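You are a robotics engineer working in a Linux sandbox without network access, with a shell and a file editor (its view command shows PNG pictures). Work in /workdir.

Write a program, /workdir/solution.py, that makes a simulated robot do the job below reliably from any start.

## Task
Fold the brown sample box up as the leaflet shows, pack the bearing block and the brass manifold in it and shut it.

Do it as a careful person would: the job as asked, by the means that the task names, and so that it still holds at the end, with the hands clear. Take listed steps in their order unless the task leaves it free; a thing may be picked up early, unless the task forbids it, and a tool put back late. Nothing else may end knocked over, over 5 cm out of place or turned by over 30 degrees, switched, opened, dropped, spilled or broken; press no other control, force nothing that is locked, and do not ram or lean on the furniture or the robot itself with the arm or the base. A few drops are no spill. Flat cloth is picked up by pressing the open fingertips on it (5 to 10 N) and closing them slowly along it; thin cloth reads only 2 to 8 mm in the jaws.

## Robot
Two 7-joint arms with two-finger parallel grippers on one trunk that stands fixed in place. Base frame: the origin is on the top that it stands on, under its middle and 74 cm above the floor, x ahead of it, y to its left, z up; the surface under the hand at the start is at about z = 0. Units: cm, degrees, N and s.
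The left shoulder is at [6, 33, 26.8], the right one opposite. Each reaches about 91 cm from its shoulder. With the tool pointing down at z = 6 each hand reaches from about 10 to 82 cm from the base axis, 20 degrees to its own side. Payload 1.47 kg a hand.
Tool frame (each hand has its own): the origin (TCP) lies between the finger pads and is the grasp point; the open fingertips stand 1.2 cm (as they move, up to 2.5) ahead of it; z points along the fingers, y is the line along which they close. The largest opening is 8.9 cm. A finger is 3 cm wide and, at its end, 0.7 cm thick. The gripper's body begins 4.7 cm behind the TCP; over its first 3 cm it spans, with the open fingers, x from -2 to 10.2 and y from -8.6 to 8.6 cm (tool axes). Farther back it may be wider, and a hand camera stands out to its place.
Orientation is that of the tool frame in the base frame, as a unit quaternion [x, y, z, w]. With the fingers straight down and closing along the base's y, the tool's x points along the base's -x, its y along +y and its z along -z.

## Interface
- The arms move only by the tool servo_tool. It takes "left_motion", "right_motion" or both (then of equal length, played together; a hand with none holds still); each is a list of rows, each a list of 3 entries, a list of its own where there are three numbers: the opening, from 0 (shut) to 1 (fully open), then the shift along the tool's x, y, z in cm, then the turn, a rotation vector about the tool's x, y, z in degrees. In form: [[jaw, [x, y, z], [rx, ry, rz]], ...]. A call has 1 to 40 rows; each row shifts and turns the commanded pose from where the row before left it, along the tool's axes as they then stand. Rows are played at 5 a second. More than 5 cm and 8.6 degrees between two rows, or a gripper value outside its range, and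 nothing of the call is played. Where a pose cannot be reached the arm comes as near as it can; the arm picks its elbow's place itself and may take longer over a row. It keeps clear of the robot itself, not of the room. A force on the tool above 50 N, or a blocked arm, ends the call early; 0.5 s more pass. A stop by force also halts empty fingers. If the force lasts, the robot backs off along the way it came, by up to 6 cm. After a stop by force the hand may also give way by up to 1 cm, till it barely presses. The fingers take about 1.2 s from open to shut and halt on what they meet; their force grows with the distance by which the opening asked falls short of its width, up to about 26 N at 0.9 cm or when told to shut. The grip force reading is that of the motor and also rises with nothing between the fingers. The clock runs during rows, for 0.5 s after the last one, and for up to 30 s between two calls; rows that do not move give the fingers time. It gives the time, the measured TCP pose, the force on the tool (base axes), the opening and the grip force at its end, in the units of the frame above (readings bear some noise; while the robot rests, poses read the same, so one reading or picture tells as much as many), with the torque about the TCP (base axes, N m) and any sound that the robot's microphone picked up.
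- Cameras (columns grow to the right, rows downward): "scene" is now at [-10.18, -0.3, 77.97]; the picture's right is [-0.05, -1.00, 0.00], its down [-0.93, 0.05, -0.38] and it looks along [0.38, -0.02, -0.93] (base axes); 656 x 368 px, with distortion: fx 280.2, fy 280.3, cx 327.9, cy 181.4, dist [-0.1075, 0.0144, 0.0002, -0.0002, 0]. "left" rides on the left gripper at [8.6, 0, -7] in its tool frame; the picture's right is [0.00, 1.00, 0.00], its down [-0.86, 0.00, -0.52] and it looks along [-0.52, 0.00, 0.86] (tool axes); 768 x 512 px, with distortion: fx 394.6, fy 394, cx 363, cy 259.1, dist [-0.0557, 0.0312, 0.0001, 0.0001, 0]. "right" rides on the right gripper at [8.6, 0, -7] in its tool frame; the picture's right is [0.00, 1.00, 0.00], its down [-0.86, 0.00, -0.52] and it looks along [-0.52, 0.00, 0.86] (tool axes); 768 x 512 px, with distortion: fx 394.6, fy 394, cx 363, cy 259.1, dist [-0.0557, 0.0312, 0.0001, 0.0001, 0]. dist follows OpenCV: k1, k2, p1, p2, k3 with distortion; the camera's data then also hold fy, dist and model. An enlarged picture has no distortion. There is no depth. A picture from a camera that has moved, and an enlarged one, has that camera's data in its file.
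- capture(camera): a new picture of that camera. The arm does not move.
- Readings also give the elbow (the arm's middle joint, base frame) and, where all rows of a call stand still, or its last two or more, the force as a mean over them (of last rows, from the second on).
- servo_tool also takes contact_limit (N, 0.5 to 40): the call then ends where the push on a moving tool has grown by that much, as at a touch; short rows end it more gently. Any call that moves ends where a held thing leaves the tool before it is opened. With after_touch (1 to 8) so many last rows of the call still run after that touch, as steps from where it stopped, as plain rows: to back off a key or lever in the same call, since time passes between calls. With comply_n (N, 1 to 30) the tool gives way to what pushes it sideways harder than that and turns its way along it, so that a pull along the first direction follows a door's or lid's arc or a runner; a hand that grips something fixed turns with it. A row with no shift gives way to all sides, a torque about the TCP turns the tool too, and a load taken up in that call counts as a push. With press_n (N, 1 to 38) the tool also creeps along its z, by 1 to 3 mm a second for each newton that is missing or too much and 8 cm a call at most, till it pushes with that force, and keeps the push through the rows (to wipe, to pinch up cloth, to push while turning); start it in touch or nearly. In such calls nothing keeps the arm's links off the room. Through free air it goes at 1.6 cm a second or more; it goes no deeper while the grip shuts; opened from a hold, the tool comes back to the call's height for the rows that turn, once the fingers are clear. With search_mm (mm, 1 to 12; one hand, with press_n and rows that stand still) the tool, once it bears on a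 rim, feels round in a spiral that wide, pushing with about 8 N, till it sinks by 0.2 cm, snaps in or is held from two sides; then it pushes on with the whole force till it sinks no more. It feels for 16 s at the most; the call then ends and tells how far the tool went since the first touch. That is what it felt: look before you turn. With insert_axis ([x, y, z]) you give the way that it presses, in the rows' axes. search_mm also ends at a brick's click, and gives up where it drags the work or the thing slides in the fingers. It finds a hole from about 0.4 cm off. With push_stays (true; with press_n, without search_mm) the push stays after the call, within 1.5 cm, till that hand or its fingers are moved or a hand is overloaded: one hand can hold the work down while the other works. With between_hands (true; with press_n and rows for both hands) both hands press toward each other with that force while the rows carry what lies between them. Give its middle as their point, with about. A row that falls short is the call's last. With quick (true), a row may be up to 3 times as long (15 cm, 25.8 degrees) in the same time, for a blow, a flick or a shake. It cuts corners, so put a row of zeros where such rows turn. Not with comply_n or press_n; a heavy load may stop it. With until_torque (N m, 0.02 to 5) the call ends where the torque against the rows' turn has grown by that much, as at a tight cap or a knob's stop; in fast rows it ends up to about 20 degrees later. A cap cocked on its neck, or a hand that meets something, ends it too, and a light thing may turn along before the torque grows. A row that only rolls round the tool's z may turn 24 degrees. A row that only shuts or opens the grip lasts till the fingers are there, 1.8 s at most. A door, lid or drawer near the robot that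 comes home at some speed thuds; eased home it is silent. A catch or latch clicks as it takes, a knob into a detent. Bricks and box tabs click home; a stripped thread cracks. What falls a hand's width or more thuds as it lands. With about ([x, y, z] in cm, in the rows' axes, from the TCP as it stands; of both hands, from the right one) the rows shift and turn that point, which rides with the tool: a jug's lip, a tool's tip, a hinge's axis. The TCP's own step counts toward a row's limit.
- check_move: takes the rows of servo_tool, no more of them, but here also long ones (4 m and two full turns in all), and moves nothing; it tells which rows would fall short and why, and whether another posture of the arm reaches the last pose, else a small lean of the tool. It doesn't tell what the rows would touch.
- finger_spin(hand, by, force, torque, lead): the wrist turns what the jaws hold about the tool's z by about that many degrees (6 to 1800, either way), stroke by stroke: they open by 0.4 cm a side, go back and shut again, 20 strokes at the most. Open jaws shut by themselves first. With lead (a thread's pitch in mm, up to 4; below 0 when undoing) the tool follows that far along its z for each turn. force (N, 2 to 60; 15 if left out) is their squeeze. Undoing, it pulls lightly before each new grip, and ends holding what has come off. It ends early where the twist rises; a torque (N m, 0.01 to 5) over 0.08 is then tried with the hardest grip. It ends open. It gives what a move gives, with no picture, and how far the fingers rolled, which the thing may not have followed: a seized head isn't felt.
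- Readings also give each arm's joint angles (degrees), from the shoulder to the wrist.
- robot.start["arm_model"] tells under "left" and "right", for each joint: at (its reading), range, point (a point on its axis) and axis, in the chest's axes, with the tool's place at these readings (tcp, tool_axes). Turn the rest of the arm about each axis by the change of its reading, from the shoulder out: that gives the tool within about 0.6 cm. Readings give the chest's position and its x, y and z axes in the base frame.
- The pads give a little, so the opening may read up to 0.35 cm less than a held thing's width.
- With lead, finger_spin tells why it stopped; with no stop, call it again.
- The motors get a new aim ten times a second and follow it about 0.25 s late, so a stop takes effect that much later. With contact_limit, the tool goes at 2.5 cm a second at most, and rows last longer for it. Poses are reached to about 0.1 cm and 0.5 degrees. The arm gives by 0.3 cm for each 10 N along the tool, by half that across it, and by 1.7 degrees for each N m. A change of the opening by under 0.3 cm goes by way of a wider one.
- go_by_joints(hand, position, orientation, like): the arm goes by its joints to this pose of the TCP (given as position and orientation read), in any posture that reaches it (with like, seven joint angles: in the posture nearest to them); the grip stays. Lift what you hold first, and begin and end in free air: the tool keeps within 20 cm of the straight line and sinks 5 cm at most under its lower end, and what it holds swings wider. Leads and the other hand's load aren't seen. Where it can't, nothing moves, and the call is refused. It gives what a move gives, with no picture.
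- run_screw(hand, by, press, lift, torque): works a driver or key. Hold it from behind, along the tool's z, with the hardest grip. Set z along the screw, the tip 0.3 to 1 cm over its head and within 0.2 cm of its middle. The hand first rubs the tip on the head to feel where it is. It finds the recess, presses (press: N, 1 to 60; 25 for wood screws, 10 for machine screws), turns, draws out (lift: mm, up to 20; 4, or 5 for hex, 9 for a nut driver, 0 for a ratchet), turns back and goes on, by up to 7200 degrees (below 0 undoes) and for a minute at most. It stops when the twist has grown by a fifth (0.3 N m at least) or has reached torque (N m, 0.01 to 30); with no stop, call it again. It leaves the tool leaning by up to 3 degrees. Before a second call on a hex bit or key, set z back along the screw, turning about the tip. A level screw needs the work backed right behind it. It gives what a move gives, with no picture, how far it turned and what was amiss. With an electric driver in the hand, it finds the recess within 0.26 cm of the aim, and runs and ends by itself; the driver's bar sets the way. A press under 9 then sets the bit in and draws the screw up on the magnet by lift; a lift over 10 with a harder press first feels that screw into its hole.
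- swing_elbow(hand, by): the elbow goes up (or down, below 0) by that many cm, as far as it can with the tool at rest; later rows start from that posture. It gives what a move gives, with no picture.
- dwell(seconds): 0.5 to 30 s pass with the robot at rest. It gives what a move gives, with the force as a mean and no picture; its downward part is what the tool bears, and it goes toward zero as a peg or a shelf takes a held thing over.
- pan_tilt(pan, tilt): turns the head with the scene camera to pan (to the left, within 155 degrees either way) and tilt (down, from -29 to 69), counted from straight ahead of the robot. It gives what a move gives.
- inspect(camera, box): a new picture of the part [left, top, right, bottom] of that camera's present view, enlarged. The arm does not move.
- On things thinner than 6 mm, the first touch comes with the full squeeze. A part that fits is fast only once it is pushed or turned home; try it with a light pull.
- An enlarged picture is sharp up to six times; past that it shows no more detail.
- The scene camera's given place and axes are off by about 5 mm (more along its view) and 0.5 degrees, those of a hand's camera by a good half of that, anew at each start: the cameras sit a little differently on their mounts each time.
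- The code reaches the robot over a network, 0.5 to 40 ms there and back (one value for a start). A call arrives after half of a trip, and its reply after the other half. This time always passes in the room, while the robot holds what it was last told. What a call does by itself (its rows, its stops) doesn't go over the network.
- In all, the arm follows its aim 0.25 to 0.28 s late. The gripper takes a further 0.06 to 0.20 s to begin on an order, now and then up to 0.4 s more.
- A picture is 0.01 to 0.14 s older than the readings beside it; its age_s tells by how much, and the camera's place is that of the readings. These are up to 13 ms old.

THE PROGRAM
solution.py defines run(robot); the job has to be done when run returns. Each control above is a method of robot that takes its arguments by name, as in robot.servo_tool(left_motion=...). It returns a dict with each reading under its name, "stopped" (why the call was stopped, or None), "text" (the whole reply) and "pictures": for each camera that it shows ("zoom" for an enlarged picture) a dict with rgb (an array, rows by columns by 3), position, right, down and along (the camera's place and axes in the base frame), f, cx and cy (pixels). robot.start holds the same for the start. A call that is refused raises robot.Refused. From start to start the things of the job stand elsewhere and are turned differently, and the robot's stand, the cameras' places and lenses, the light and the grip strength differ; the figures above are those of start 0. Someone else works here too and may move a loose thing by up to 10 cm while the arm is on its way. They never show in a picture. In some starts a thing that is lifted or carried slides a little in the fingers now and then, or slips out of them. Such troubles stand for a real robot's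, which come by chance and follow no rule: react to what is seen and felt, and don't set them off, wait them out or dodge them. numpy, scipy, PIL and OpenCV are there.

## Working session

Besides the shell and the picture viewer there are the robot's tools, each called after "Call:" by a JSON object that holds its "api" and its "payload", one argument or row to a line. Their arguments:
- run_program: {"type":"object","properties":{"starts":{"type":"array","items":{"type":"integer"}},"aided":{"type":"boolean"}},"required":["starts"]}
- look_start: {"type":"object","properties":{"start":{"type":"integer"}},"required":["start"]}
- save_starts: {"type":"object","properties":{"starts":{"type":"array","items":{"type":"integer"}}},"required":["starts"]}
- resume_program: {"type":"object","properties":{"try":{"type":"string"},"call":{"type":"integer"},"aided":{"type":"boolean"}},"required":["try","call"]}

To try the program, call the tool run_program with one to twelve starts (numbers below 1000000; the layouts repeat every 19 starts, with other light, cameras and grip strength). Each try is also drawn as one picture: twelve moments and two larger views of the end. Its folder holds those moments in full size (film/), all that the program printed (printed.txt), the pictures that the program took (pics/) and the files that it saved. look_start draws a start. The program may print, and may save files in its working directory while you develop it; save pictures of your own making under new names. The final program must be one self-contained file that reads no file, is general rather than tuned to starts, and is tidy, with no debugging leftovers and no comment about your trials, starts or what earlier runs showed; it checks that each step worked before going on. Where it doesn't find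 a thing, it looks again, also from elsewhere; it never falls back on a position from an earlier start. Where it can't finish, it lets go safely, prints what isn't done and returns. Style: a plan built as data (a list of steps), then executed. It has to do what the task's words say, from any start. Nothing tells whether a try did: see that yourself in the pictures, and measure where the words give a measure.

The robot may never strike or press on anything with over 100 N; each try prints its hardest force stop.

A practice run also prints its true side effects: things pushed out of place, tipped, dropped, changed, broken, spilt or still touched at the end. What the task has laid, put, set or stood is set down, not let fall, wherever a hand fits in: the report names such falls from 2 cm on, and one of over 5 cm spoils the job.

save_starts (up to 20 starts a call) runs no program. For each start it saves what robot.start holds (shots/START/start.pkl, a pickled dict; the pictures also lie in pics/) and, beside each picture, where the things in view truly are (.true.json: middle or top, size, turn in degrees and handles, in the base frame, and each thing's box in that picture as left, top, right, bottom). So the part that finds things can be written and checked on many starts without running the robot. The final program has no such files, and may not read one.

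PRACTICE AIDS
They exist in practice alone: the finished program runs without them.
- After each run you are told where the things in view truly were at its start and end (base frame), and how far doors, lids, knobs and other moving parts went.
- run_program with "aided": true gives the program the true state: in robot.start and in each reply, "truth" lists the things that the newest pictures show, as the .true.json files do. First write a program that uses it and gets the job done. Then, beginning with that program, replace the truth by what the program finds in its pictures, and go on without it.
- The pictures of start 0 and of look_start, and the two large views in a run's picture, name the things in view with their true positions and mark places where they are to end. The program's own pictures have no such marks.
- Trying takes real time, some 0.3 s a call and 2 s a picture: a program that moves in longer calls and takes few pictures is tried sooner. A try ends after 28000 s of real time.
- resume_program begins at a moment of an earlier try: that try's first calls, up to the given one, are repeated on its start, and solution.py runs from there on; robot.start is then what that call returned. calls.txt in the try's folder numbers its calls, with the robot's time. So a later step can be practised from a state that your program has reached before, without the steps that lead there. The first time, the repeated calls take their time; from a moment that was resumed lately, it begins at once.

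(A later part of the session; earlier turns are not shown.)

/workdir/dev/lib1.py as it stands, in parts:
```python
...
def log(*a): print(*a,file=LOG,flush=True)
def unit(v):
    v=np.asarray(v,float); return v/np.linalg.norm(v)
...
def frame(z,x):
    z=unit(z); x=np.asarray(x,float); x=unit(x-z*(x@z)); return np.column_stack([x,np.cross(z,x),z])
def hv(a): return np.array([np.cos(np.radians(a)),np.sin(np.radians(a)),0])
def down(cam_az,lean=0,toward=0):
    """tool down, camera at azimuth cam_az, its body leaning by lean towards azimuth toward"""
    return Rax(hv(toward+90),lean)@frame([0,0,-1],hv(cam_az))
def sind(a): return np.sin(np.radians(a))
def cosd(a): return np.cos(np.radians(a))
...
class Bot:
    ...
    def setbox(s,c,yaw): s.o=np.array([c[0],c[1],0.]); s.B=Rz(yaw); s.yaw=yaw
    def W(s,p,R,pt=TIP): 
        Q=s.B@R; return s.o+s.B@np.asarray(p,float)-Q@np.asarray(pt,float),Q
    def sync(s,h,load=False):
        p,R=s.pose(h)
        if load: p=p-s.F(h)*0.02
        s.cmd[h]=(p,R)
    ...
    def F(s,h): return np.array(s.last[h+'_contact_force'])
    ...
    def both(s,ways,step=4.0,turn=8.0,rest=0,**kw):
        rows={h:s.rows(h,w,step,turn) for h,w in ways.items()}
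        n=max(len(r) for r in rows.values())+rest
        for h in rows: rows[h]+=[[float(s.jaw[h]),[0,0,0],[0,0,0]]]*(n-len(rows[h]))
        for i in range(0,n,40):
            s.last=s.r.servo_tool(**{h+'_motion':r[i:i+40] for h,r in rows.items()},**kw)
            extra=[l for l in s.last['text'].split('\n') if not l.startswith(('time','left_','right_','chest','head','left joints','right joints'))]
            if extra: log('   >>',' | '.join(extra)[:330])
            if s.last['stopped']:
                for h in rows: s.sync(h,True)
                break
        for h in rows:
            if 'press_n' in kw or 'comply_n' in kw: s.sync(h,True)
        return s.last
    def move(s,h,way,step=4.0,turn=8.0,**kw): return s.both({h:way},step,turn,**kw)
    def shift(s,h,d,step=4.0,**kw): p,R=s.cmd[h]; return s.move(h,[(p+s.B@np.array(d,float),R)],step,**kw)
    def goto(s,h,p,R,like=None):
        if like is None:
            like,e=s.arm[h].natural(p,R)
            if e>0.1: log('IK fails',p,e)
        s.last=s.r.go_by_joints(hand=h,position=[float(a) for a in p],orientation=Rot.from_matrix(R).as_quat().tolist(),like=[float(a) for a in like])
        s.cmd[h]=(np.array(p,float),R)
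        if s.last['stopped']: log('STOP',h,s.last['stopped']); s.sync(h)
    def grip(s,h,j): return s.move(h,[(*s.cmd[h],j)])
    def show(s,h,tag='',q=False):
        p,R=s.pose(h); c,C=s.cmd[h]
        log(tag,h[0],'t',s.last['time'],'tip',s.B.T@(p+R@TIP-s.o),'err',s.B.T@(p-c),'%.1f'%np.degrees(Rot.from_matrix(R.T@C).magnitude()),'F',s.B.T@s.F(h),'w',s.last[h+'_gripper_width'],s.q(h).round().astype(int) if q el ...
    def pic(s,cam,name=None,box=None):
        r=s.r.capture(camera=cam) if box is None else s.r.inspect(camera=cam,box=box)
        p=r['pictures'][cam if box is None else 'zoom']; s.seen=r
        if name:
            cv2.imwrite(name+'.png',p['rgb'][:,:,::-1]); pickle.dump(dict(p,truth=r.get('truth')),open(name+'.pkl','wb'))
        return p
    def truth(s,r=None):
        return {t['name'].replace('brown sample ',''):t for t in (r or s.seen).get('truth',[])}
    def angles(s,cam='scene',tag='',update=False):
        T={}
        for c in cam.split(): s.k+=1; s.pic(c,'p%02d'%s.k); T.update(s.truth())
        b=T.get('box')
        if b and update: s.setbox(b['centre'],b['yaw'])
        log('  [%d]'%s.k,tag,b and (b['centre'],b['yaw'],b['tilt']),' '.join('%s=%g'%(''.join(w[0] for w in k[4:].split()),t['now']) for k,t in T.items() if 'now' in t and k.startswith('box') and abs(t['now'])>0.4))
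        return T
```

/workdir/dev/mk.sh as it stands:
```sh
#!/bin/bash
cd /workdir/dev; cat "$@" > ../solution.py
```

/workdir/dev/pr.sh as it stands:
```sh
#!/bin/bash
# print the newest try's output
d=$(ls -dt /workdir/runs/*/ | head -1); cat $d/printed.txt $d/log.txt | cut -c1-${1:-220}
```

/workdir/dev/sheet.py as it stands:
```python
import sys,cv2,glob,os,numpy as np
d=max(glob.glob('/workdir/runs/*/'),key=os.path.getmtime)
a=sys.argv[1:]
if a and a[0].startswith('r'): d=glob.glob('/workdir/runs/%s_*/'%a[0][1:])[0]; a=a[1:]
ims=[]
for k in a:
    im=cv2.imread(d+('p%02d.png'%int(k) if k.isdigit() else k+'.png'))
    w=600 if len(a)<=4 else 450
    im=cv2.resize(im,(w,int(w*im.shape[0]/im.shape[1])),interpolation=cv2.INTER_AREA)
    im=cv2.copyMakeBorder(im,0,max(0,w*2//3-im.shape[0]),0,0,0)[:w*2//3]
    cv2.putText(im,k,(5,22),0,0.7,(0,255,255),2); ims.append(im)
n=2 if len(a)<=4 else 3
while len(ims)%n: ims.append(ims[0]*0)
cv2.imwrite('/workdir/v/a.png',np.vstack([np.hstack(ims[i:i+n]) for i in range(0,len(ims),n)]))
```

```bash
cd /workdir/dev
cat > e7.py <<'EOF'
def run(robot):
    b=Bot(robot); T=b.truth(robot.start)
    L=T['leaflet']; b.setbox(L['centre'],L['yaw']+90)
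    h='right'
    p,R=b.cmd[h]; b.move(h,[(p+[0,0,8],R)])
    p,R=b.cmd['left']; b.move('left',[(p+[0,0,10],R)]); b.goto('left',np.array([25,45,40.]),down(0))
    R=down(90,30,0); z=R[:,2]; top=np.array([5.7,0,26.5]); Z=[0,0,0]
    b.goto(h,*b.W(top-8*z,R,Z)); b.pic('right','a')
    b.move(h,[(*b.W(top+1.5*z,R,Z),0.6)],rest=3); b.show(h,'open'); b.pic('right','b')
    b.grip(h,0); b.move(h,[],rest=6); b.show(h,'shut')
    for i in range(4):
        b.shift(h,[0,0,0.25],rest=8); b.show(h,'up'); log(b.last[h+'_moment'])
    b.pic('scene','c'); log(b.truth()['leaflet'])
    b.shift(h,[0,0,-0.7],rest=3)
    b.shift(h,[9.3,0,0],step=1,rest=3); b.show(h,'back')
    b.shift(h,[0,0,-0.3],rest=3)
    b.grip(h,0.6); b.move(h,[b.W(top+[9.3,0,0]-8*z,R,Z)])
    b.pic('scene','d'); log(b.truth()['leaflet'])
EOF
./mk.sh lib1.py kin0.py e7.py
```

```text
(no output)
```

Call:
{"api": "run_program", "payload": {
  "starts": [13],
  "aided": true
}}

```text
start 13: the program crashed; ended at 5 s after 4 calls; force stops 0; side effects: none; picture: runs/017_start13/film.png
truly, at the start (base frame, cm): brown sample box middle [15.6, -2.5, 0.2], turned 7.0 degrees; bearing block middle [56.1, -35.2, 0.9], turned -60.0 degrees; brown sample box inside top [15.6, -2.4, 0.3], turned 7.0 degrees; brass manifold middle [26.1, 29.0, 0.9], turned -147.0 degrees; leaflet middle [44.9, 3.0, 13.3], turned -92.0 degrees; brown sample box right back ear middle [25.6, 9.5, 0.2], turned to 0.0 degrees (shut 90.0, open 0.0); stapler arm middle [39.5, -30.9, 4.1], turned to -0.0 degrees (shut 0.0, open 9.0); brown sample box right side middle [26.9, -1.1, 0.2], turned to -0.0 degrees (shut 90.0, open 0.0); brown sample box right front ear middle [28.2, -11.8, 0.2], turned to -0.0 degrees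 (shut 90.0, open 0.0); brown sample box right lid wing middle [23.1, 20.2, 0.2], turned to 0.0 degrees (shut 90.0, open 0.0); stapler middle [39.5, -31.0, 1.6], turned 77.0 degrees; brown sample box back wall middle [14.2, 8.3, 0.2], turned to -0.0 degrees (shut 90.0, open 0.0); brown sample box inner wall middle [17.7, -19.5, 0.2], turned to -0.0 degrees (shut 90.0, open 0.0); brown sample box wall top middle [17.3, -16.5, 0.2], turned to -0.0 degrees (shut 90.0, open 0.0); brown sample box front wall middle [16.9, -13.4, 0.2], turned to -0.0 degrees (shut 90.0, open 0.0); brown sample box lid middle [12.9, 18.6, 0.2], turned to 0.0 degrees (shut 90.0, open 0.0)
truly, at the end (base frame, cm): brown sample box middle [15.6, -2.5, 0.2], turned 7.0 degrees; bearing block middle [56.1, -35.2, 0.9], turned -60.0 degrees; brown sample box inside top [15.6, -2.4, 0.3], turned 7.0 degrees; brass manifold middle [26.1, 29.0, 0.9], turned -147.0 degrees; leaflet middle [44.9, 3.0, 13.3], turned -92.0 degrees; stapler arm middle [39.5, -30.9, 4.1], turned to -0.0 degrees (shut 0.0, open 9.0); brown sample box right front ear middle [28.2, -11.8, 0.2], turned to -0.0 degrees (shut 90.0, open 0.0); stapler middle [39.5, -31.0, 1.6], turned 77.0 degrees
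truly, parts that move: brown sample box right back ear turns from 90 (shut) to 0 (open) degrees: 0 at the start, 0 to 0 on the way, 0 at the end; stapler arm turns from 0 (shut) to 9 (open) degrees: -0 at the start, -0 to -0 on the way, -0 at the end; brown sample box right side turns from 90 (shut) to 0 (open) degrees: -0 at the start, -0 to -0 on the way, -0 at the end; brown sample box right front ear turns from 90 (shut) to 0 (open) degrees: -0 at the start, -0 to -0 on the way, -0 at the end; brown sample box right lid wing turns from 90 (shut) to 0 (open) degrees: 0 at the start, 0 to 0 on the way, 0 at the end; brown sample box back wall turns from 90 (shut) to 0 (open) degrees: -0 at the start, -0 to -0 on the way, -0 at the end; brown sample box inner wall turns from 90 (shut) to 0 (open) degrees: -0 at the start, -0 to -0 on the way, -0 at the end; brown sample box wall top turns from 90 (shut) to 0 (open) degrees: -0 at the start, -0 to -0 on the way, -0 at the end
Traceback (most recent call last):
  File "solution.py", line 147, in run
    b.goto(h,*b.W(top-8*z,R,Z)); b.pic('right','a')
    ~~~~~~^^^^^^^^^^^^^^^^^^^^^
  File "solution.py", line 71, in goto
    s.last=s.r.go_by_joints(hand=h,position=[float(a) for a in p],orientation=Rot.from_matrix(R).as_quat().tolist(),like=[float(a) for a in like])
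           ~~~~~~~~~~~~~~~~^^^^^^^^^^^^^^^^^^^^^^^^^^^^^^^^^^^^^^^^^^^^^^^^^^^^^^^^^^^^^^^^^^^^^^^^^^^^^^^^^^^^^^^^^^^^^^^^^^^^^^^^^^^^^^^^^^^^^^^
Refused: it found no way there; nothing moved
```

```bash
cd /workdir/dev; ./pr.sh | tail -25; python3 sheet.py a b c d
```

```text
Traceback (most recent call last):
  File "solution.py", line 147, in run
    b.goto(h,*b.W(top-8*z,R,Z)); b.pic('right','a')
    ~~~~~~^^^^^^^^^^^^^^^^^^^^^
  File "solution.py", line 71, in goto
    s.last=s.r.go_by_joints(hand=h,position=[float(a) for a in p],orientation=Rot.from_matrix(R).as_quat().tolist(),like=[float(a) for a in like])
           ~~~~~~~~~~~~~~~~^^^^^^^^^^^^^^^^^^^^^^^^^^^^^^^^^^^^^^^^^^^^^^^^^^^^^^^^^^^^^^^^^^^^^^^^^^^^^^^^^^^^^^^^^^^^^^^^^^^^^^^^^^^^^^^^^^^^^^^
Refused: it found no way there; nothing moved
IK fails [54.59  2.66 33.43] 4.331704462111343[ WARN:0@0.014] global loadsave.cpp:275 findDecoder imread_('/workdir/runs/017_start13/a.png'): can't open/read file: check file path/integrity
Traceback (most recent call last):
  File "/workdir/dev/sheet.py", line 9, in <module>
    im=cv2.resize(im,(w,int(w*im.shape[0]/im.shape[1])),interpolation=cv2.INTER_AREA)
                              ^^^^^^^^
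AttributeError: 'NoneType' object has no attribute 'shape'
```

View /workdir/v/a.png

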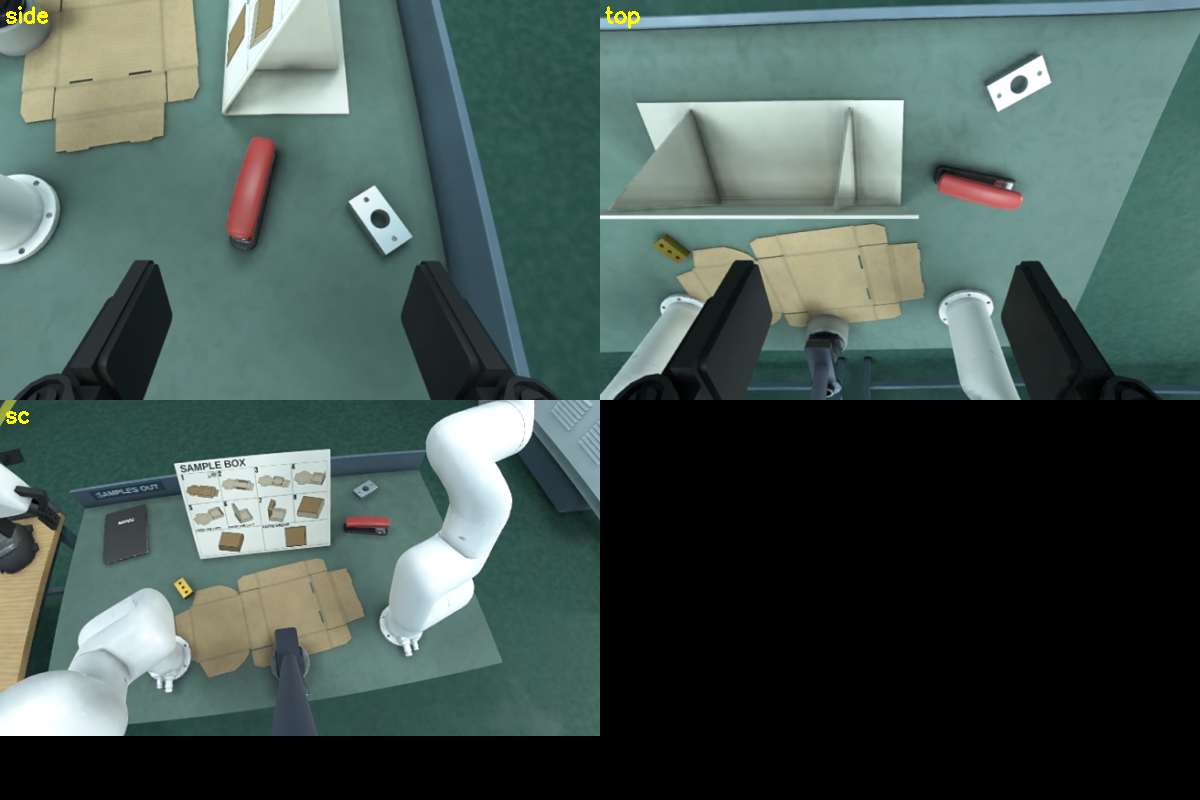

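```bash
cd /workdir/dev; cat > e7.py <<'EOF'
def run(robot):
    b=Bot(robot); T=b.truth(robot.start)
    L=T['leaflet']; b.setbox(L['centre'],L['yaw']+90)
    h='right'
    p,R=b.cmd[h]; b.move(h,[(p+[0,0,8],R)])
    p,R=b.cmd['left']; b.move('left',[(p+[0,0,10],R)]); b.goto('left',np.array([25,45,40.]),down(0))
    up=np.array([.5,0,.866]); z=np.array([0,cosd(20),0])-up*sind(20); R=frame(z,up); top=np.array([-9.5,-21,0.2])+15*up; Z=[0,0,0]
    b.goto(h,*b.W(top-8*z+[0,0,5],R,Z)); b.pic('right','a')
    b.move(h,[(*b.W(top-6*z,R,Z),0.6),(*b.W(top+1.0*z,R,Z),0.6)],rest=3); b.show(h,'open',q=True); b.pic('right','b')
    b.grip(h,0); b.move(h,[],rest=6); b.show(h,'shut')
    b.pic('scene','c'); log(b.truth()['leaflet'])
    b.shift(h,[4.3,0,0],step=1,rest=3); b.show(h,'back');log(b.last[h+'_moment'])
    b.shift(h,[5,0,0],step=1,rest=3); b.show(h,'back');log(b.last[h+'_moment'])
    b.grip(h,0.6); b.move(h,[b.W(top+[9.3,0,0]-8*z,R,Z)])
    b.pic('scene','d'); log(b.truth()['leaflet'])
EOF
./mk.sh lib1.py kin0.py e7.py
```

```text
(no output)
```

Call:
{"api": "run_program", "payload": {
  "starts": [13],
  "aided": true
}}

```text
start 13: the program ran to its end; ended at 20 s after 15 calls; force stops 0; side effects: none; picture: runs/018_start13/film.png
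truly, at the start (base frame, cm): brown sample box middle [15.6, -2.5, 0.2], turned 7.0 degrees; bearing block middle [56.1, -35.2, 0.9], turned -60.0 degrees; brown sample box inside top [15.6, -2.4, 0.3], turned 7.0 degrees; brass manifold middle [26.1, 29.0, 0.9], turned -147.0 degrees; leaflet middle [44.9, 3.0, 13.3], turned -92.0 degrees; brown sample box right back ear middle [25.6, 9.5, 0.2], turned to 0.0 degrees (shut 90.0, open 0.0); stapler arm middle [39.5, -30.9, 4.1], turned to -0.0 degrees (shut 0.0, open 9.0); brown sample box right side middle [26.9, -1.1, 0.2], turned to -0.0 degrees (shut 90.0, open 0.0); brown sample box right front ear middle [28.2, -11.8, 0.2], turned to -0.0 degrees (shut 90.0, open 0.0); brown sample box right lid wing middle [23.1, 20.2, 0.2], turned to 0.0 degrees (shut 90.0, open 0.0); stapler middle [39.5, -31.0, 1.6], turned 77.0 degrees; brown sample box back wall middle [14.2, 8.3, 0.2], turned to -0.0 degrees (shut 90.0, open 0.0); brown sample box inner wall middle [17.7, -19.5, 0.2], turned to -0.0 degrees (shut 90.0, open 0.0); brown sample box wall top middle [17.3, -16.5, 0.2], turned to -0.0 degrees (shut 90.0, open 0.0); brown sample box front wall middle [16.9, -13.4, 0.2], turned to -0.0 degrees (shut 90.0, open 0.0); brown sample box lid middle [12.9, 18.6, 0.2], turned to 0.0 degrees (shut 90.0, open 0.0)
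truly, at the end (base frame, cm): brown sample box middle [15.6, -2.5, 0.2], turned 7.0 degrees; bearing block middle [56.1, -35.2, 0.9], turned -60.0 degrees; brown sample box inside top [15.6, -2.4, 0.3], turned 7.0 degrees; brass manifold middle [26.1, 29.0, 0.9], turned -147.0 degrees; stapler arm middle [39.5, -30.9, 4.1], turned to -0.0 degrees (shut 0.0, open 9.0); stapler middle [39.5, -31.0, 1.6], turned 77.0 degrees; leaflet middle [54.1, 2.6, 13.3], turned -91.0 degrees; brown sample box right front ear middle [28.2, -11.8, 0.2], turned to -0.0 degrees (shut 90.0, open 0.0); brown sample box inner wall middle [17.7, -19.5, 0.2], turned to -0.0 degrees (shut 90.0, open 0.0); brown sample box right side middle [26.9, -1.1, 0.2], turned to -0.0 degrees (shut 90.0, open 0.0); brown sample box wall top middle [17.3, -16.5, 0.2], turned to -0.0 degrees (shut 90.0, open 0.0); brown sample box front wall middle [16.9, -13.4, 0.2], turned to -0.0 degrees (shut 90.0, open 0.0)
truly, parts that move: brown sample box right back ear turns from 90 (shut) to 0 (open) degrees: 0 at the start, 0 to 0 on the way, 0 at the end; stapler arm turns from 0 (shut) to 9 (open) degrees: -0 at the start, -0 to -0 on the way, -0 at the end; brown sample box right side turns from 90 (shut) to 0 (open) degrees: -0 at the start, -0 to -0 on the way, -0 at the end; brown sample box right front ear turns from 90 (shut) to 0 (open) degrees: -0 at the start, -0 to -0 on the way, -0 at the end; brown sample box right lid wing turns from 90 (shut) to 0 (open) degrees: 0 at the start, 0 to 0 on the way, 0 at the end; brown sample box back wall turns from 90 (shut) to 0 (open) degrees: -0 at the start, -0 to -0 on the way, -0 at the end; brown sample box inner wall turns from 90 (shut) to 0 (open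) degrees: -0 at the start, -0 to -0 on the way, -0 at the end; brown sample box wall top turns from 90 (shut) to 0 (open) degrees: -0 at the start, -0 to -0 on the way, -0 at the end
```

```bash
cd /workdir/dev; ./pr.sh | tail -25; python3 sheet.py a b c d
```

```text
open r t 9.5 tip [ -2.64 -17.75  12.1 ] err [-0.05  0.01 -0.06] 0.1 F [-0.51  0.38  0.  ] w 5.28 [ -13   17    4  136   66   82 -122]
shut r t 12.8 tip [ -2.63 -17.75  12.11] err [-0.04  0.01 -0.05] 0.1 F [ 0.5  -0.08  0.6 ] w 0.31 
{'name': 'leaflet', 'centre': [44.9, 3.0, 13.3], 'size': [42.0, 19.3, 26.5], 'yaw': -91.0, 'tilt': 0, 'foot_top_z': [0.0, 26.5]}
back r t 14.9 tip [  1.64 -17.77  12.13] err [-0.07 -0.01 -0.03] 0.0 F [-0.61  0.18 -0.4 ] w 0.31 
[0.03, -0.07, 0.09]
back r t 17.1 tip [  6.64 -17.78  12.12] err [-0.06 -0.03 -0.05] 0.2 F [-0.23  0.89  0.  ] w 0.31 
[0.0, -0.1, 0.13]
{'name': 'leaflet', 'centre': [54.1, 2.6, 13.3], 'size': [42.0, 19.3, 26.5], 'yaw': -91.0, 'tilt': 0, 'foot_top_z': [0.0, 26.5]}
```

```bash
cd /workdir
sed -n '/^def run/,$p' runs/013_start13/solution.py; cat runs/013_start13/log.txt | cut -c1-200; sed -n '/^def run/,$p' runs/008_start13/solution.py | head -20
```

```text
def run(robot):
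    b=Bot(robot); T=b.angles('right',update=True)
    b.shift('left',[0,0,-0.6],rest=2); b.show('left')
    h='right'
    def attempt(name,R,pt,jaw,Y,z0,push,top):
        b.angles('right',update=True)
        b.move(h,[(*b.W([14.6,Y,3],R,pt),jaw)]); b.move(h,[b.W([14.6,Y,z0],R,pt)],rest=1); b.show(h,name)
        b.move(h,[b.W([13.9-push,Y,z0],R,pt)],0.5); b.show(h,'push')
        b.move(h,[b.W([8.65+(5.25-push)*cosd(a),Y,z0+(5.25-push*0.4)*sind(a)],R,pt) for a in range(5,top+1,5)],rest=4); b.show(h,'lift'); b.angles('right')
        b.move(h,[b.W([15,Y,6],R,pt)]); T=b.angles('right','released')
        return T['box right side']['now']
    R=down(-90,6,0); sg=1 if (R@[0,1,0])[0]>0 else -1
    b.goto('right',*b.W([12,-14,25],R)); b.move(h,[b.W([14.6,3,8],R)])
    a=attempt('pad',R,[0,sg*2,2.3],4/8.89,4,0.12,0.7,55)
    if a<15: return
    Y=0; pt=[0,-sg*0.6,2.45]
    def arc(a,r=4.2): return b.W([8.65+r*cosd(a)+0.15*sind(a),Y,0.15+r*sind(a)-0.15*cosd(a)],down(-90,max(0,12-0.3*max(0,a-45)),0),pt)
    b.move(h,[(*b.W([15,Y,6],R,pt),0)]); b.move(h,[b.W([14.5,Y,2],R,pt)])
    lo=25
    for a in (60,80,100,110,120,140):
        b.move(h,[arc(x) for x in range(lo,a+1,5)],rest=10); b.show(h,a); b.angles('right')
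        lo=max(20,a-50)
        b.move(h,[arc(x) for x in range(a,lo-1,-10)],rest=4); b.show(h,lo); b.angles('right','released')
    b.last=robot.dwell(seconds=10); b.angles('right','10 s')
    b.last=robot.dwell(seconds=30); b.angles('right','40 s')
    b.last=robot.dwell(seconds=30); b.angles('right scene','70 s')
  [1]  ([15.6, -2.6, 0.2], 7.0, 0) 
 l t 13.8 tip [-2.05  6.06  0.5 ] err [ 0.02 -0.    0.55] 0.3 F [ 2.69  7.13 25.7 ] w 0.0 
  [2]  ([15.6, -2.6, 0.2], 7.0, 0) 
pad r t 23.4 tip [12.65  3.98  0.22] err [ 0.05 -0.02  0.04] 0.3 F [ 1.47 -1.99  2.6 ] w 3.99 
push r t 24.5 tip [11.8   3.96  0.22] err [ 0.57 -0.05  0.04] 0.8 F [ 9.68 -1.59 -0.1 ] w 4.19 
lift r t 28.1 tip [9.71 3.95 4.43] err [ 0.42 -0.05  0.18] 0.8 F [ 7.45 -3.33  4.5 ] w 4.19 
  [3]  ([15.4, -2.7, 0.1], 7.0, 0) rs=50.7
  [4] released ([15.4, -2.7, 0.2], 7.0, 0) rs=22.1
60 r t 35.0 tip [12.02  0.02  3.99] err [0.53 0.02 0.36] 0.5 F [ 7.7  -4.57  6.  ] w 0.0 
  [5]  ([15.4, -2.7, 0.1], 7.0, 0) rs=56.2
20 r t 37.4 tip [13.91  0.01  1.61] err [0.64 0.01 0.29] 0.8 F [ 7.72 -2.76  3.9 ] w 0.0 
  [6] released ([15.4, -2.7, 0.1], 7.0, 0) rs=24
80 r t 42.6 tip [10.64  0.05  4.73] err [0.48 0.04 0.49] 0.7 F [ 5.92 -5.16 10.6 ] w 0.0 
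  [7]  ([15.3, -2.7, 0.1], 7.0, 0) rs=73.3
30 r t 45.1 tip [13.52  0.08  2.31] err [0.55 0.07 0.32] 0.5 F [ 8.13 -1.9   5.6 ] w 0.0 
  [8] released ([15.3, -2.7, 0.1], 7.0, 0) rs=32.7
100 r t 50.7 tip [9.08 0.08 5.03] err [0.39 0.08 0.72] 0.6 F [ 3.05 -6.32 16.9 ] w 0.0 
  [9]  ([15.3, -2.7, 0.1], 7.0, 0) rs=90.6
50 r t 53.3 tip [12.54  0.12  3.54] err [0.47 0.1  0.38] 0.7 F [ 6.11 -1.15  7.  ] w 0.0 
  [10] released ([15.3, -2.7, 0.1], 7.0, 0) rs=49.5
110 r t 58.5 tip [8.17 0.18 4.73] err [0.21 0.17 0.58] 0.3 F [ 0.03 -3.83 15.6 ] w 0.0 
  [11]  ([15.3, -2.7, 0.1], 7.0, 0) rs=101.7
60 r t 61.0 tip [11.88  0.18  4.08] err [0.38 0.15 0.45] 0.8 F [ 4.63 -0.06  9.7 ] w 0.0 
  [12] released ([15.3, -2.7, 0.1], 7.0, 0) rs=60.4
120 r t 66.2 tip [7.34 0.2  4.5 ] err [0.07 0.2  0.64] 0.3 F [-2.72 -4.91 17.5 ] w 0.0 
  [13]  ([15.3, -2.7, 0.1], 7.0, 0) rs=111.2
70 r t 68.8 tip [11.13  0.22  4.47] err [0.3  0.2  0.47] 0.5 F [ 4.42 -3.36 10.4 ] w 0.0 
  [14] released ([15.3, -2.7, 0.1], 7.0, 0) rs=70.2
140 r t 74.3 tip [6.22 0.12 3.08] err [0.09 0.1  0.12] 0.4 F [0.59 0.73 2.9 ] w 0.0 
  [15]  ([15.3, -2.7, 0.1], 7.0, 0) rs=134.4
90 r t 76.9 tip [9.4  0.03 4.2 ] err [ 0.    0.02 -0.15] 0.3 F [ 1.19 -0.15 -0.6 ] w 0.0 
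  [16] released ([15.3, -2.7, 0.2], 7.0, 0) rs=95
  [17] 10 s ([15.3, -2.7, 0.2], 7.0, 0) rs=95.1
  [18] 40 s ([15.4, -2.7, 0.2], 7.0, 0) rs=95.1
  [20] 70 s ([15.4, -2.8, 0.2], 7.0, 0) rs=95.2
def run(robot):
    b=Bot(robot); T=b.angles(update=True)
    b.both({h:[(*b.cmd[h],0)] for h in HANDS})
    RL=down(0,25,110); RR=down(-90,0,0)
    b.goto('left',*b.W([-1,8,25],RL)); b.show('left',q=1)
    b.move('left',[b.W([-2,6,2],RL)]); b.show('left',q=1)
    b.move('left',[b.W([-2,6,-0.5],RL)],contact_limit=5); b.show('left')
    b.shift('left',[0,0,-0.3],rest=2); b.show('left')
    b.goto('right',*b.W([12,-14,25],RR)); b.show('right',q=1)
    b.move('right',[b.W([15.3,-3,10],RR),b.W([15.3,-3,1],RR)],rest=2); b.show('right',q=1)
    b.move('right',[b.W([15.3,-3,-0.5],RR)],contact_limit=3); b.show('right')
    b.shift('right',[0,0,0.06],rest=2); b.show('right')
    b.shift('right',[-1.5,0,0],0.3,contact_limit=4); b.show('right'); b.angles('right')
    b.shift('right',[-0.1,0,0],rest=2); b.show('right')
    p0=b.B.T@(b.cmd['right'][0]-b.o)-TIP
    for a in (4,8,12,20,30,45):
        r=5.25
        b.move('right',[b.W(p0+[r*(cosd(a)-1),0,r*sind(a)],RR)],0.3,rest=2); b.show('right',a); b.angles('right')
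```

```bash
cd /workdir/dev; cat > prim.py <<'EOF'
OPEN=8.89
def tipz(w): return -3.0+np.sqrt(5.5**2-(0.49*w-0.81)**2)
def give(R,F):
    z=R[:,2]; F=np.asarray(F,float); a=(F@z)*z
    return 0.021*a+0.057*(F-a)
def padpt(R,out,w):
    """tip of the pad of the finger that lies towards 'out'"""
    return np.array([0,np.sign(R[:,1]@out)*w/2,tipz(w)])
def rise(b,h,z=24):
    p,R=b.cmd[h]
    if p[2]<z: b.move(h,[(p-R[:,2]*6,R),(np.r_[(p-R[:,2]*6)[:2],max(z,(p-R[:,2]*6)[2])],R)])
    b.sync(h) if 0 else None
def hold(b,h,xy,R,N=25,go=True):
    low=np.array([xy[0],xy[1],0.3+0.65*abs(R[2,1])+1.5*abs(R[2,0])])
    if go: b.goto(h,*b.W(low-R[:,2]*20,R))
    b.move(h,[(*b.W(low-R[:,2]*8,R),0),b.W(low-R[:,2]*1.0,R),b.W(low,R)])
    b.move(h,[b.W(low-give(R,[0,0,N]),R)],0.3,rest=2); b.show(h,'hold')
def wall(b,h,hinge,out,L,cam,top=130,secs=0,go=True,w=4.0,r=3.7,name=''):
    """raise the flap whose hinge passes 'hinge', lying towards azimuth 'out'"""
    o=hv(out); R=down(out+cam,6,out); pt=padpt(R,o,w); H=np.array([hinge[0],hinge[1],0.]); Z=np.array([0,0,1.])
    P=lambda d,z:b.W(H+o*d+Z*z,R,pt)
    if go: b.goto(h,*P(L+0.7,22))
    b.move(h,[(*P(L+0.7,3),w/OPEN),P(L+0.7,0.5),P(L+0.7,0.04)],rest=1); b.show(h,'down')
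    b.move(h,[P(L-0.7,0.04)],0.5); b.show(h,'push')
    b.move(h,[P((L-0.7)*cosd(a),0.04+(L-0.28)*sind(a)) for a in range(5,56,5)],rest=1); b.show(h,'lift'); b.angles(h,'lifted')
    b.move(h,[P(L+0.9,(L-0.28)*sind(55)),P(L+0.9,0.8)]); b.angles(h,'released')
    way=[P((L-0.3)*cosd(a),0.8+(L-0.3)*(sind(a)-sind(22))*0.85) for a in range(25,61,5)]
    b.move(h,way); b.show(h,'60')
    way=[P(r*cosd(a)+0.15*sind(a),0.15+r*sind(a)-0.15*cosd(a)) for a in np.linspace(70,top,13)]
    b.move(h,way,rest=2); b.show(h,'top'); b.angles(h,'top')
    while secs>0: b.last=b.r.dwell(seconds=min(30,secs)); secs-=30
    b.move(h,way[::-3]+[P(r*cosd(60)+0.5,4.5),P(r*cosd(60)+0.5,8)]); b.angles(h,'rest')
def ear(b,h,s,e,alpha,cam,top=168,go=True,r=3.5):
    R=down(cam); zc=4.3
    n=np.array([-s*sind(alpha),0,cosd(alpha)]); piv=np.array([s*(8.65+(zc-0.15)/np.tan(np.radians(alpha))),e*7.85,0])
    def P(a,z=1.8,off=0):
        d=np.array([-s*sind(a),e*cosd(a),0]); m=np.array([-s*cosd(a),-e*sind(a),0])
        sup=1.5*abs(R[:,0]@m)+1.2*abs(R[:,1]@m)+0.15+off
        return b.W(piv+r*d-sup*m+[0,0,z],R)
    if go: b.goto(h,*P(0,22,1))
    b.move(h,[(*P(0,8,1),0),P(0,1.8,1)])
    b.move(h,[P(a) for a in np.linspace(0,top,22)],rest=2); b.show(h,'ear'); b.angles(h,'top')
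    b.move(h,[P(a) for a in np.linspace(top,75,8)]+[P(75,9)]); b.angles(h,'rest')
EOF
cat > e8.py <<'EOF'
def run(robot):
    b=Bot(robot); h='right'; rise(b,h,30)
    T=b.angles('scene',update=True)
    R=down(0); b.goto(h,*b.W([4,0,22],R))
    for i in range(5):
        T=b.angles('right',update=True); err=np.array([27.5,-3,0])-b.o
        if np.linalg.norm(err)<1: break
        d=b.B.T@err/0.6; d*=min(1,14/np.linalg.norm(d)); a=-d*0.2
        b.move(h,[(*b.W(a+[0,0,3],R),0),b.W(a+[0,0,0.3],R),b.W(a+[0,0,-0.1],R)],rest=1)
        b.move(h,[b.W(a+d+[0,0,-0.1],R)],1.0); b.show(h); b.move(h,[b.W(a+d+[0,0,12],R)])
    b.goto(h,*b.W([5,-14,22],down(-90)))
    b.grip('left',0)
    hold(b,'left',(0,5),down(0,18,90)); b.angles('right',update=True)
    wall(b,h,(8.65,-3),0,5.25,-90,secs=0)
EOF
./mk.sh lib1.py kin0.py prim.py e8.py; cat ../runs/018_start13/calls.txt | cut -c1-100 | tail -5
```

```text
11 14.9 s servo_tool
12 17.1 s servo_tool
13 18.6 s servo_tool
14 19.7 s servo_tool
15 19.7 s capture
```

Call:
{"api": "resume_program", "payload": {
  "try": "018_start13",
  "call": 15,
  "aided": true
}}

```text
start 13: the program ran to its end; ended at 64 s after 30 calls; force stops 1, the hardest at 50 N; side effects: sb box is still touched; picture: runs/019_start13/film.png
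truly, at the start (base frame, cm): brown sample box middle [15.6, -2.5, 0.2], turned 7.0 degrees; bearing block middle [56.1, -35.2, 0.9], turned -60.0 degrees; brown sample box inside top [15.6, -2.4, 0.3], turned 7.0 degrees; brass manifold middle [26.1, 29.0, 0.9], turned -147.0 degrees; leaflet middle [44.9, 3.0, 13.3], turned -92.0 degrees; brown sample box right back ear middle [25.6, 9.5, 0.2], turned to 0.0 degrees (shut 90.0, open 0.0); stapler arm middle [39.5, -30.9, 4.1], turned to -0.0 degrees (shut 0.0, open 9.0); brown sample box right side middle [26.9, -1.1, 0.2], turned to -0.0 degrees (shut 90.0, open 0.0); brown sample box right front ear middle [28.2, -11.8, 0.2], turned to -0.0 degrees (shut 90.0, open 0.0); brown sample box right lid wing middle [23.1, 20.2, 0.2], turned to 0.0 degrees (shut 90.0, open 0.0); stapler middle [39.5, -31.0, 1.6], turned 77.0 degrees; brown sample box back wall middle [14.2, 8.3, 0.2], turned to -0.0 degrees (shut 90.0, open 0.0); brown sample box inner wall middle [17.7, -19.5, 0.2], turned to -0.0 degrees (shut 90.0, open 0.0); brown sample box wall top middle [17.3, -16.5, 0.2], turned to -0.0 degrees (shut 90.0, open 0.0); brown sample box front wall middle [16.9, -13.4, 0.2], turned to -0.0 degrees (shut 90.0, open 0.0); brown sample box lid middle [12.9, 18.6, 0.2], turned to 0.0 degrees (shut 90.0, open 0.0)
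truly, at the end (base frame, cm): brown sample box middle [27.7, -2.7, 0.2], turned 21.0 degrees; bearing block middle [56.1, -35.2, 0.9], turned -60.0 degrees; brown sample box inside top [27.7, -2.6, 0.3], turned 21.0 degrees; brass manifold middle [26.9, 30.2, 0.9], turned -146.0 degrees; brown sample box back wall middle [23.9, 7.5, 0.2], turned to 0.1 degrees (shut 90.0, open 0.0); brown sample box right side middle [38.4, 1.3, 0.3], turned to 3.3 degrees (shut 90.0, open 0.0); brown sample box right back ear middle [34.6, 11.3, 0.3], turned to 0.2 degrees (shut 90.0, open 0.0); brown sample box left back ear middle [13.3, 3.3, 0.2], turned to 0.3 degrees (shut 90.0, open 0.0); brown sample box right front ear middle [42.2, -8.8, 0.3], turned to 0.0 degrees (shut 90.0, open 0.0); brown sample box left side middle [17.0, -6.8, 0.2], turned to 0.3 degrees (shut 90.0, open 0.0); brown sample box lid middle [20.2, 17.2, 0.2], turned to -0.1 degrees (shut 90.0, open 0.0); brown sample box front wall middle [31.6, -13.0, 0.2], turned to -0.0 degrees (shut 90.0, open 0.0); leaflet middle [54.6, 2.8, 13.3], turned -90.0 degrees; brown sample box wall top middle [32.7, -15.9, 0.2], turned to 0.0 degrees (shut 90.0, open 0.0); brown sample box right lid wing middle [29.8, 21.2, 0.2], turned to 0.1 degrees (shut 90.0, open 0.0); brown sample box left lid wing middle [10.5, 13.9, 0.2], turned to 0.1 degrees (shut 90.0, open 0.0)
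truly, parts that move: brown sample box right back ear turns from 90 (shut) to 0 (open) degrees: 0 at the start, 0 to 0.2 on the way, 0.2 at the end; stapler arm turns from 0 (shut) to 9 (open) degrees: -0 at the start, -0 to -0 on the way, -0 at the end; brown sample box right side turns from 90 (shut) to 0 (open) degrees: -0 at the start, -0 to 3.3 on the way, 3.3 at the end; brown sample box right front ear turns from 90 (shut) to 0 (open) degrees: -0 at the start, -0 to 0.1 on the way, 0 at the end; brown sample box right lid wing turns from 90 (shut) to 0 (open) degrees: 0 at the start, 0 to 0.1 on the way, 0.1 at the end; brown sample box back wall turns from 90 (shut) to 0 (open) degrees: -0 at the start, -0 to 0.1 on the way, 0.1 at the end; brown sample box inner wall turns from 90 (shut) to 0 (open) degrees: -0 at the start, -0 to -0 on the way, 0 at the end; brown sample box wall top turns from 90 (shut) to 0 (open) degrees: -0 at the start, -0 to -0 on the way, 0 at the end
```

```bash
cd /workdir/dev; ./pr.sh | tail -35
```

```text
  [1]  ([15.6, -2.5, 0.2], 7.0, 0) 
  [2]  ([15.6, -2.5, 0.2], 7.0, 0) 
   >> stops so far: 1, the hardest at 50 N | stopped in row 11 (right hand): the force on the tool passed its limit at 50 N (the readings are from after the stop); the commanded pose is now the measured one
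 r t 30.1 tip [ 5.69 -0.88  0.27] err [ 0.01 -0.01  0.06] 0.0 F [ 0.55 -0.47  2.9 ] w 0.0 
   >> stops so far: 1, the hardest at 50 N
  [3]  ([21.2, -2.4, 0.2], 12.0, 0) 
   >> stops so far: 1, the hardest at 50 N
   >> stops so far: 1, the hardest at 50 N
 r t 35.9 tip [ 7.94 -2.3   0.25] err [-0.11  0.21  0.35] 0.7 F [-7.12  1.62 11.9 ] w 0.0 
   >> stops so far: 1, the hardest at 50 N
  [4]  ([28.0, -2.6, 0.2], 21.0, 0) 
   >> stops so far: 1, the hardest at 50 N
   >> stops so far: 1, the hardest at 50 N
   >> stops so far: 1, the hardest at 50 N
hold l t 47.7 tip [0.02 5.05 0.33] err [ 0.02 -0.19  0.43] 0.6 F [ 0.42  0.8  12.5 ] w 0.0 
  [5]  ([28.0, -2.6, 0.2], 21.0, 0) 
   >> stops so far: 1, the hardest at 50 N
down r t 51.1 tip [12.6  -2.98  0.21] err [-0.01  0.03  0.04] 0.3 F [0.05 0.41 1.3 ] w 3.98 
   >> stops so far: 1, the hardest at 50 N
push r t 52.3 tip [11.76 -3.11  0.31] err [ 0.52 -0.11  0.14] 0.9 F [ 7.66 -0.69  0.1 ] w 4.17 
   >> stops so far: 1, the hardest at 50 N
lift r t 55.2 tip [ 9.31 -3.    4.25] err [0.04 0.   0.  ] 0.3 F [-0.02  0.22  0.4 ] w 3.99 
  [6] lifted ([27.7, -2.8, 0.2], 21.0, 0) rs=3.3
   >> stops so far: 1, the hardest at 50 N
  [7] released ([27.7, -2.8, 0.2], 21.0, 0) rs=3.3
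   >> stops so far: 1, the hardest at 50 N
60 r t 58.3 tip [ 9.11 -2.94  2.93] err [-0.02  0.07 -0.07] 0.2 F [-1.02 -0.14 -0.1 ] w 3.99 
   >> stops so far: 1, the hardest at 50 N
top r t 61.9 tip [ 4.55 -3.02  3.17] err [ 0.15 -0.01 -0.05] 0.2 F [ 0.29 -0.65 -0.1 ] w 3.99 
  [8] top ([27.7, -2.7, 0.2], 21.0, 0) rs=3.3
   >> stops so far: 1, the hardest at 50 N
  [9] rest ([27.7, -2.7, 0.2], 21.0, 0) rs=3.3
```

View /workdir/runs/019_start13/film.png

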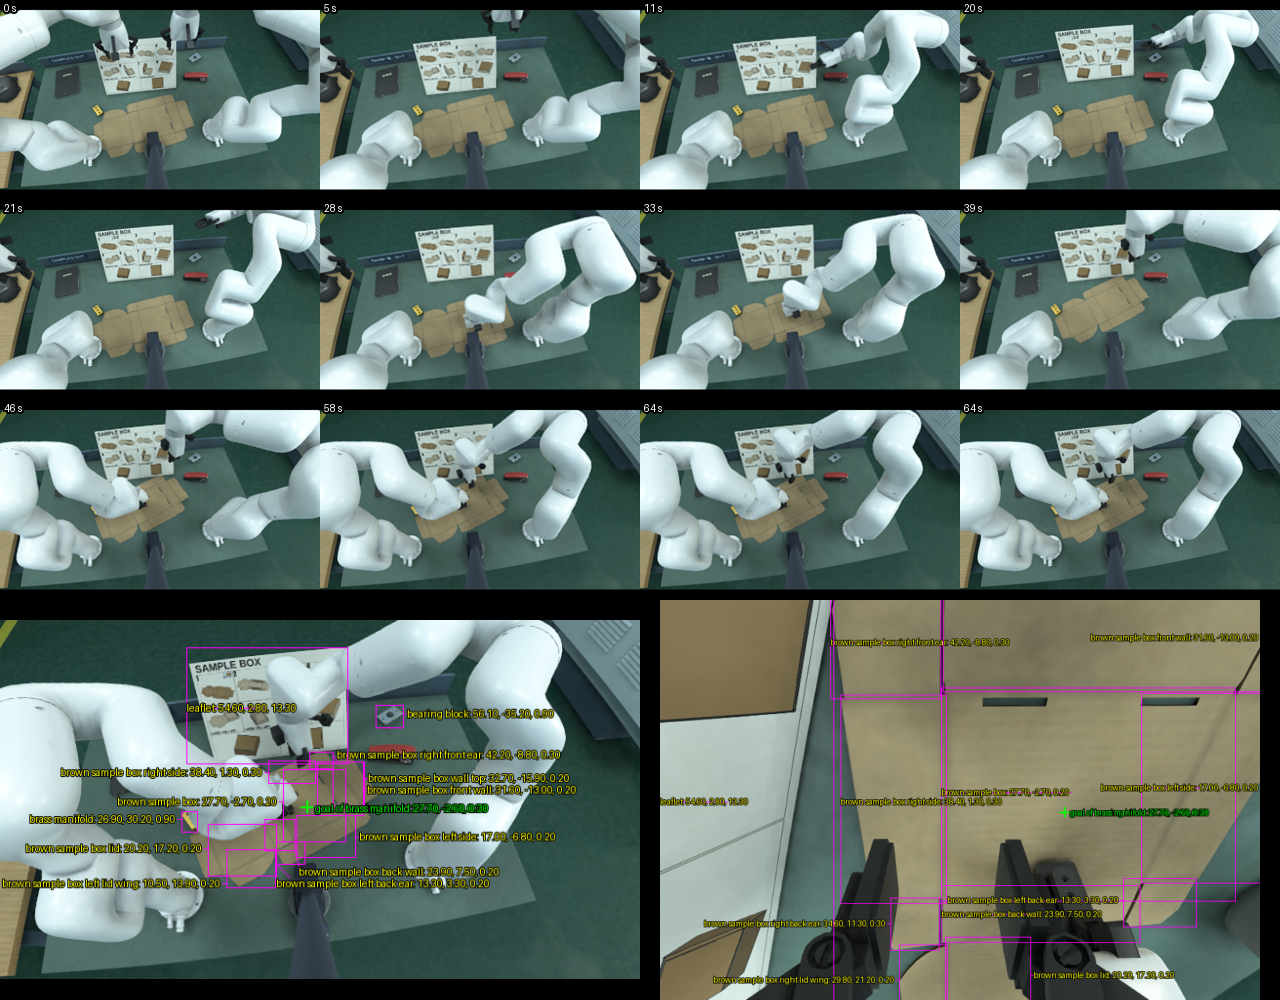

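```bash
cd /workdir; cat runs/019_start13/calls.txt | tr '\n' ';' | cut -c1-900; ls runs/019_start13/film
```

```text
1 1.0 s servo_tool;2 2.2 s servo_tool;3 5.2 s go_by_joints;4 7.5 s go_by_joints;5 7.5 s capture;6 9.5 s servo_tool;7 9.5 s capture;8 11.1 s servo_tool;9 12.8 s servo_tool;10 12.8 s capture;11 14.9 s servo_tool;12 17.1 s servo_tool;13 18.6 s servo_tool;14 19.7 s servo_tool;15 19.7 s capture;16 21.4 s servo_tool;17 21.5 s capture;18 25.2 s go_by_joints;19 25.2 s capture;20 27.6 s servo_tool;21 30.1 s servo_tool;22 31.4 s servo_tool;23 31.5 s capture;24 33.2 s servo_tool;25 35.9 s servo_tool;26 37.4 s servo_tool;27 37.4 s capture;28 39.4 s go_by_joints;29 41.3 s servo_tool;30 44.1 s go_by_joints;31 46.2 s servo_tool;32 47.7 s servo_tool;33 47.7 s capture;34 49.0 s go_by_joints;35 51.1 s servo_tool;36 52.3 s servo_tool;37 55.2 s servo_tool;38 55.2 s capture;39 56.2 s servo_tool;40 56.2 s capture;41 58.3 s servo_tool;42 61.9 s servo_tool;43 61.9 s capture;44 63.8 s servo_tool;45 63.9 s captur
00_0s.png
01_5s.png
02_11s.png
03_20s.png
04_21s.png
05_28s.png
06_33s.png
07_39s.png
08_46s.png
09_58s.png
10_64s.png
11_64s.png
```

```bash
cd /workdir/dev; sed -i "s/if not l.startswith(('time'/if (not l.startswith('stops so far') or 'stopped' in l) and not l.startswith(('stops so far: 1, the hardest at 50 N\\\\0','time'/" lib1.py; python3 - <<'EOF'
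s=open('/workdir/dev/lib1.py').read()
i=s.index("            extra=["); j=s.index("\n",i)
s=s[:i]+"            extra=[l for l in s.last['text'].split('\\n') if not l.startswith(('time','left_','right_','chest','head','left joints','right joints','stops so far'))]"+s[j:]
open('/workdir/dev/lib1.py','w').write(s)
EOF
cat > e9.py <<'EOF'
def run(robot):
    b=Bot(robot); h='right'; b.setbox((15.6,-2.5),7); b.show(h)
    p,R=b.cmd[h]; b.cmd[h]=(np.r_[p[:2],2.35],R)
    d=unit([27.5-15.6,-0.5,0])
    for i in range(7):
        p,R=b.cmd[h]; b.move(h,[(p+2*d,R)],1.0); b.show(h,q=True); b.angles('scene')
EOF
./mk.sh lib1.py kin0.py prim.py e9.py
```

```text
(no output)
```

Call:
{"api": "resume_program", "payload": {
  "try": "019_start13",
  "call": 20,
  "aided": true
}}

```text
start 13: the program ran to its end; ended at 34 s after 14 calls; force stops 0; side effects: sb box is still touched; picture: runs/020_start13/film.png
truly, at the start (base frame, cm): brown sample box middle [15.6, -2.5, 0.2], turned 7.0 degrees; bearing block middle [56.1, -35.2, 0.9], turned -60.0 degrees; brown sample box inside top [15.6, -2.4, 0.3], turned 7.0 degrees; brass manifold middle [26.1, 29.0, 0.9], turned -147.0 degrees; leaflet middle [44.9, 3.0, 13.3], turned -92.0 degrees; brown sample box right back ear middle [25.6, 9.5, 0.2], turned to 0.0 degrees (shut 90.0, open 0.0); stapler arm middle [39.5, -30.9, 4.1], turned to -0.0 degrees (shut 0.0, open 9.0); brown sample box right side middle [26.9, -1.1, 0.2], turned to -0.0 degrees (shut 90.0, open 0.0); brown sample box right front ear middle [28.2, -11.8, 0.2], turned to -0.0 degrees (shut 90.0, open 0.0); brown sample box right lid wing middle [23.1, 20.2, 0.2], turned to 0.0 degrees (shut 90.0, open 0.0); stapler middle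 [39.5, -31.0, 1.6], turned 77.0 degrees; brown sample box back wall middle [14.2, 8.3, 0.2], turned to -0.0 degrees (shut 90.0, open 0.0); brown sample box inner wall middle [17.7, -19.5, 0.2], turned to -0.0 degrees (shut 90.0, open 0.0); brown sample box wall top middle [17.3, -16.5, 0.2], turned to -0.0 degrees (shut 90.0, open 0.0); brown sample box front wall middle [16.9, -13.4, 0.2], turned to -0.0 degrees (shut 90.0, open 0.0); brown sample box lid middle [12.9, 18.6, 0.2], turned to 0.0 degrees (shut 90.0, open 0.0)
truly, at the end (base frame, cm): brown sample box middle [25.4, -2.6, 0.2], turned 17.0 degrees; brown sample box inside top [25.3, -2.4, 0.3], turned 17.0 degrees; brass manifold middle [26.7, 30.0, 0.9], turned -147.0 degrees; brown sample box front wall middle [28.5, -13.0, 0.2], turned to 0.0 degrees (shut 90.0, open 0.0); brown sample box right side middle [36.3, 0.7, 0.2], turned to 0.3 degrees (shut 90.0, open 0.0); brown sample box back wall middle [22.2, 7.9, 0.2], turned to 0.0 degrees (shut 90.0, open 0.0); brown sample box left side middle [14.4, -5.9, 0.2], turned to 0.3 degrees (shut 90.0, open 0.0); brown sample box wall top middle [29.4, -16.0, 0.2], turned to 0.0 degrees (shut 90.0, open 0.0); brown sample box right front ear middle [39.4, -9.6, 0.2], turned to 0.0 degrees (shut 90.0, open 0.0); brown sample box right back ear middle [33.1, 11.0, 0.2], turned to 0.3 degrees (shut 90.0, open 0.0); brown sample box left front ear middle [17.6, -16.2, 0.2], turned to 0.0 degrees (shut 90.0, open 0.0); brown sample box inner wall middle [30.3, -18.9, 0.2], turned to 0.0 degrees (shut 90.0, open 0.0); brown sample box left back ear middle [11.3, 4.4, 0.2], turned to 0.3 degrees (shut 90.0, open 0.0); brown sample box lid middle [19.2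, 17.8, 0.2], turned to -0.0 degrees (shut 90.0, open 0.0); brown sample box right lid wing middle [29.0, 21.2, 0.2], turned to 0.1 degrees (shut 90.0, open 0.0); brown sample box left lid wing middle [9.2, 15.2, 0.2], turned to 0.1 degrees (shut 90.0, open 0.0)
truly, parts that move: brown sample box right back ear turns from 90 (shut) to 0 (open) degrees: 0 at the start, 0 to 0.3 on the way, 0.3 at the end; stapler arm turns from 0 (shut) to 9 (open) degrees: -0 at the start, -0 to -0 on the way, -0 at the end; brown sample box right side turns from 90 (shut) to 0 (open) degrees: -0 at the start, -0 to 0.3 on the way, 0.3 at the end; brown sample box right front ear turns from 90 (shut) to 0 (open) degrees: -0 at the start, -0 to -0 on the way, 0 at the end; brown sample box right lid wing turns from 90 (shut) to 0 (open) degrees: 0 at the start, 0 to 0.1 on the way, 0.1 at the end; brown sample box back wall turns from 90 (shut) to 0 (open) degrees: -0 at the start, -0 to -0 on the way, 0 at the end; brown sample box inner wall turns from 90 (shut) to 0 (open) degrees: -0 at the start, -0 to -0 on the way, 0 at the end; brown sample box wall top turns from 90 (shut) to 0 (open) degrees: -0 at the start, -0 to -0 on the way, 0 at the end
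```

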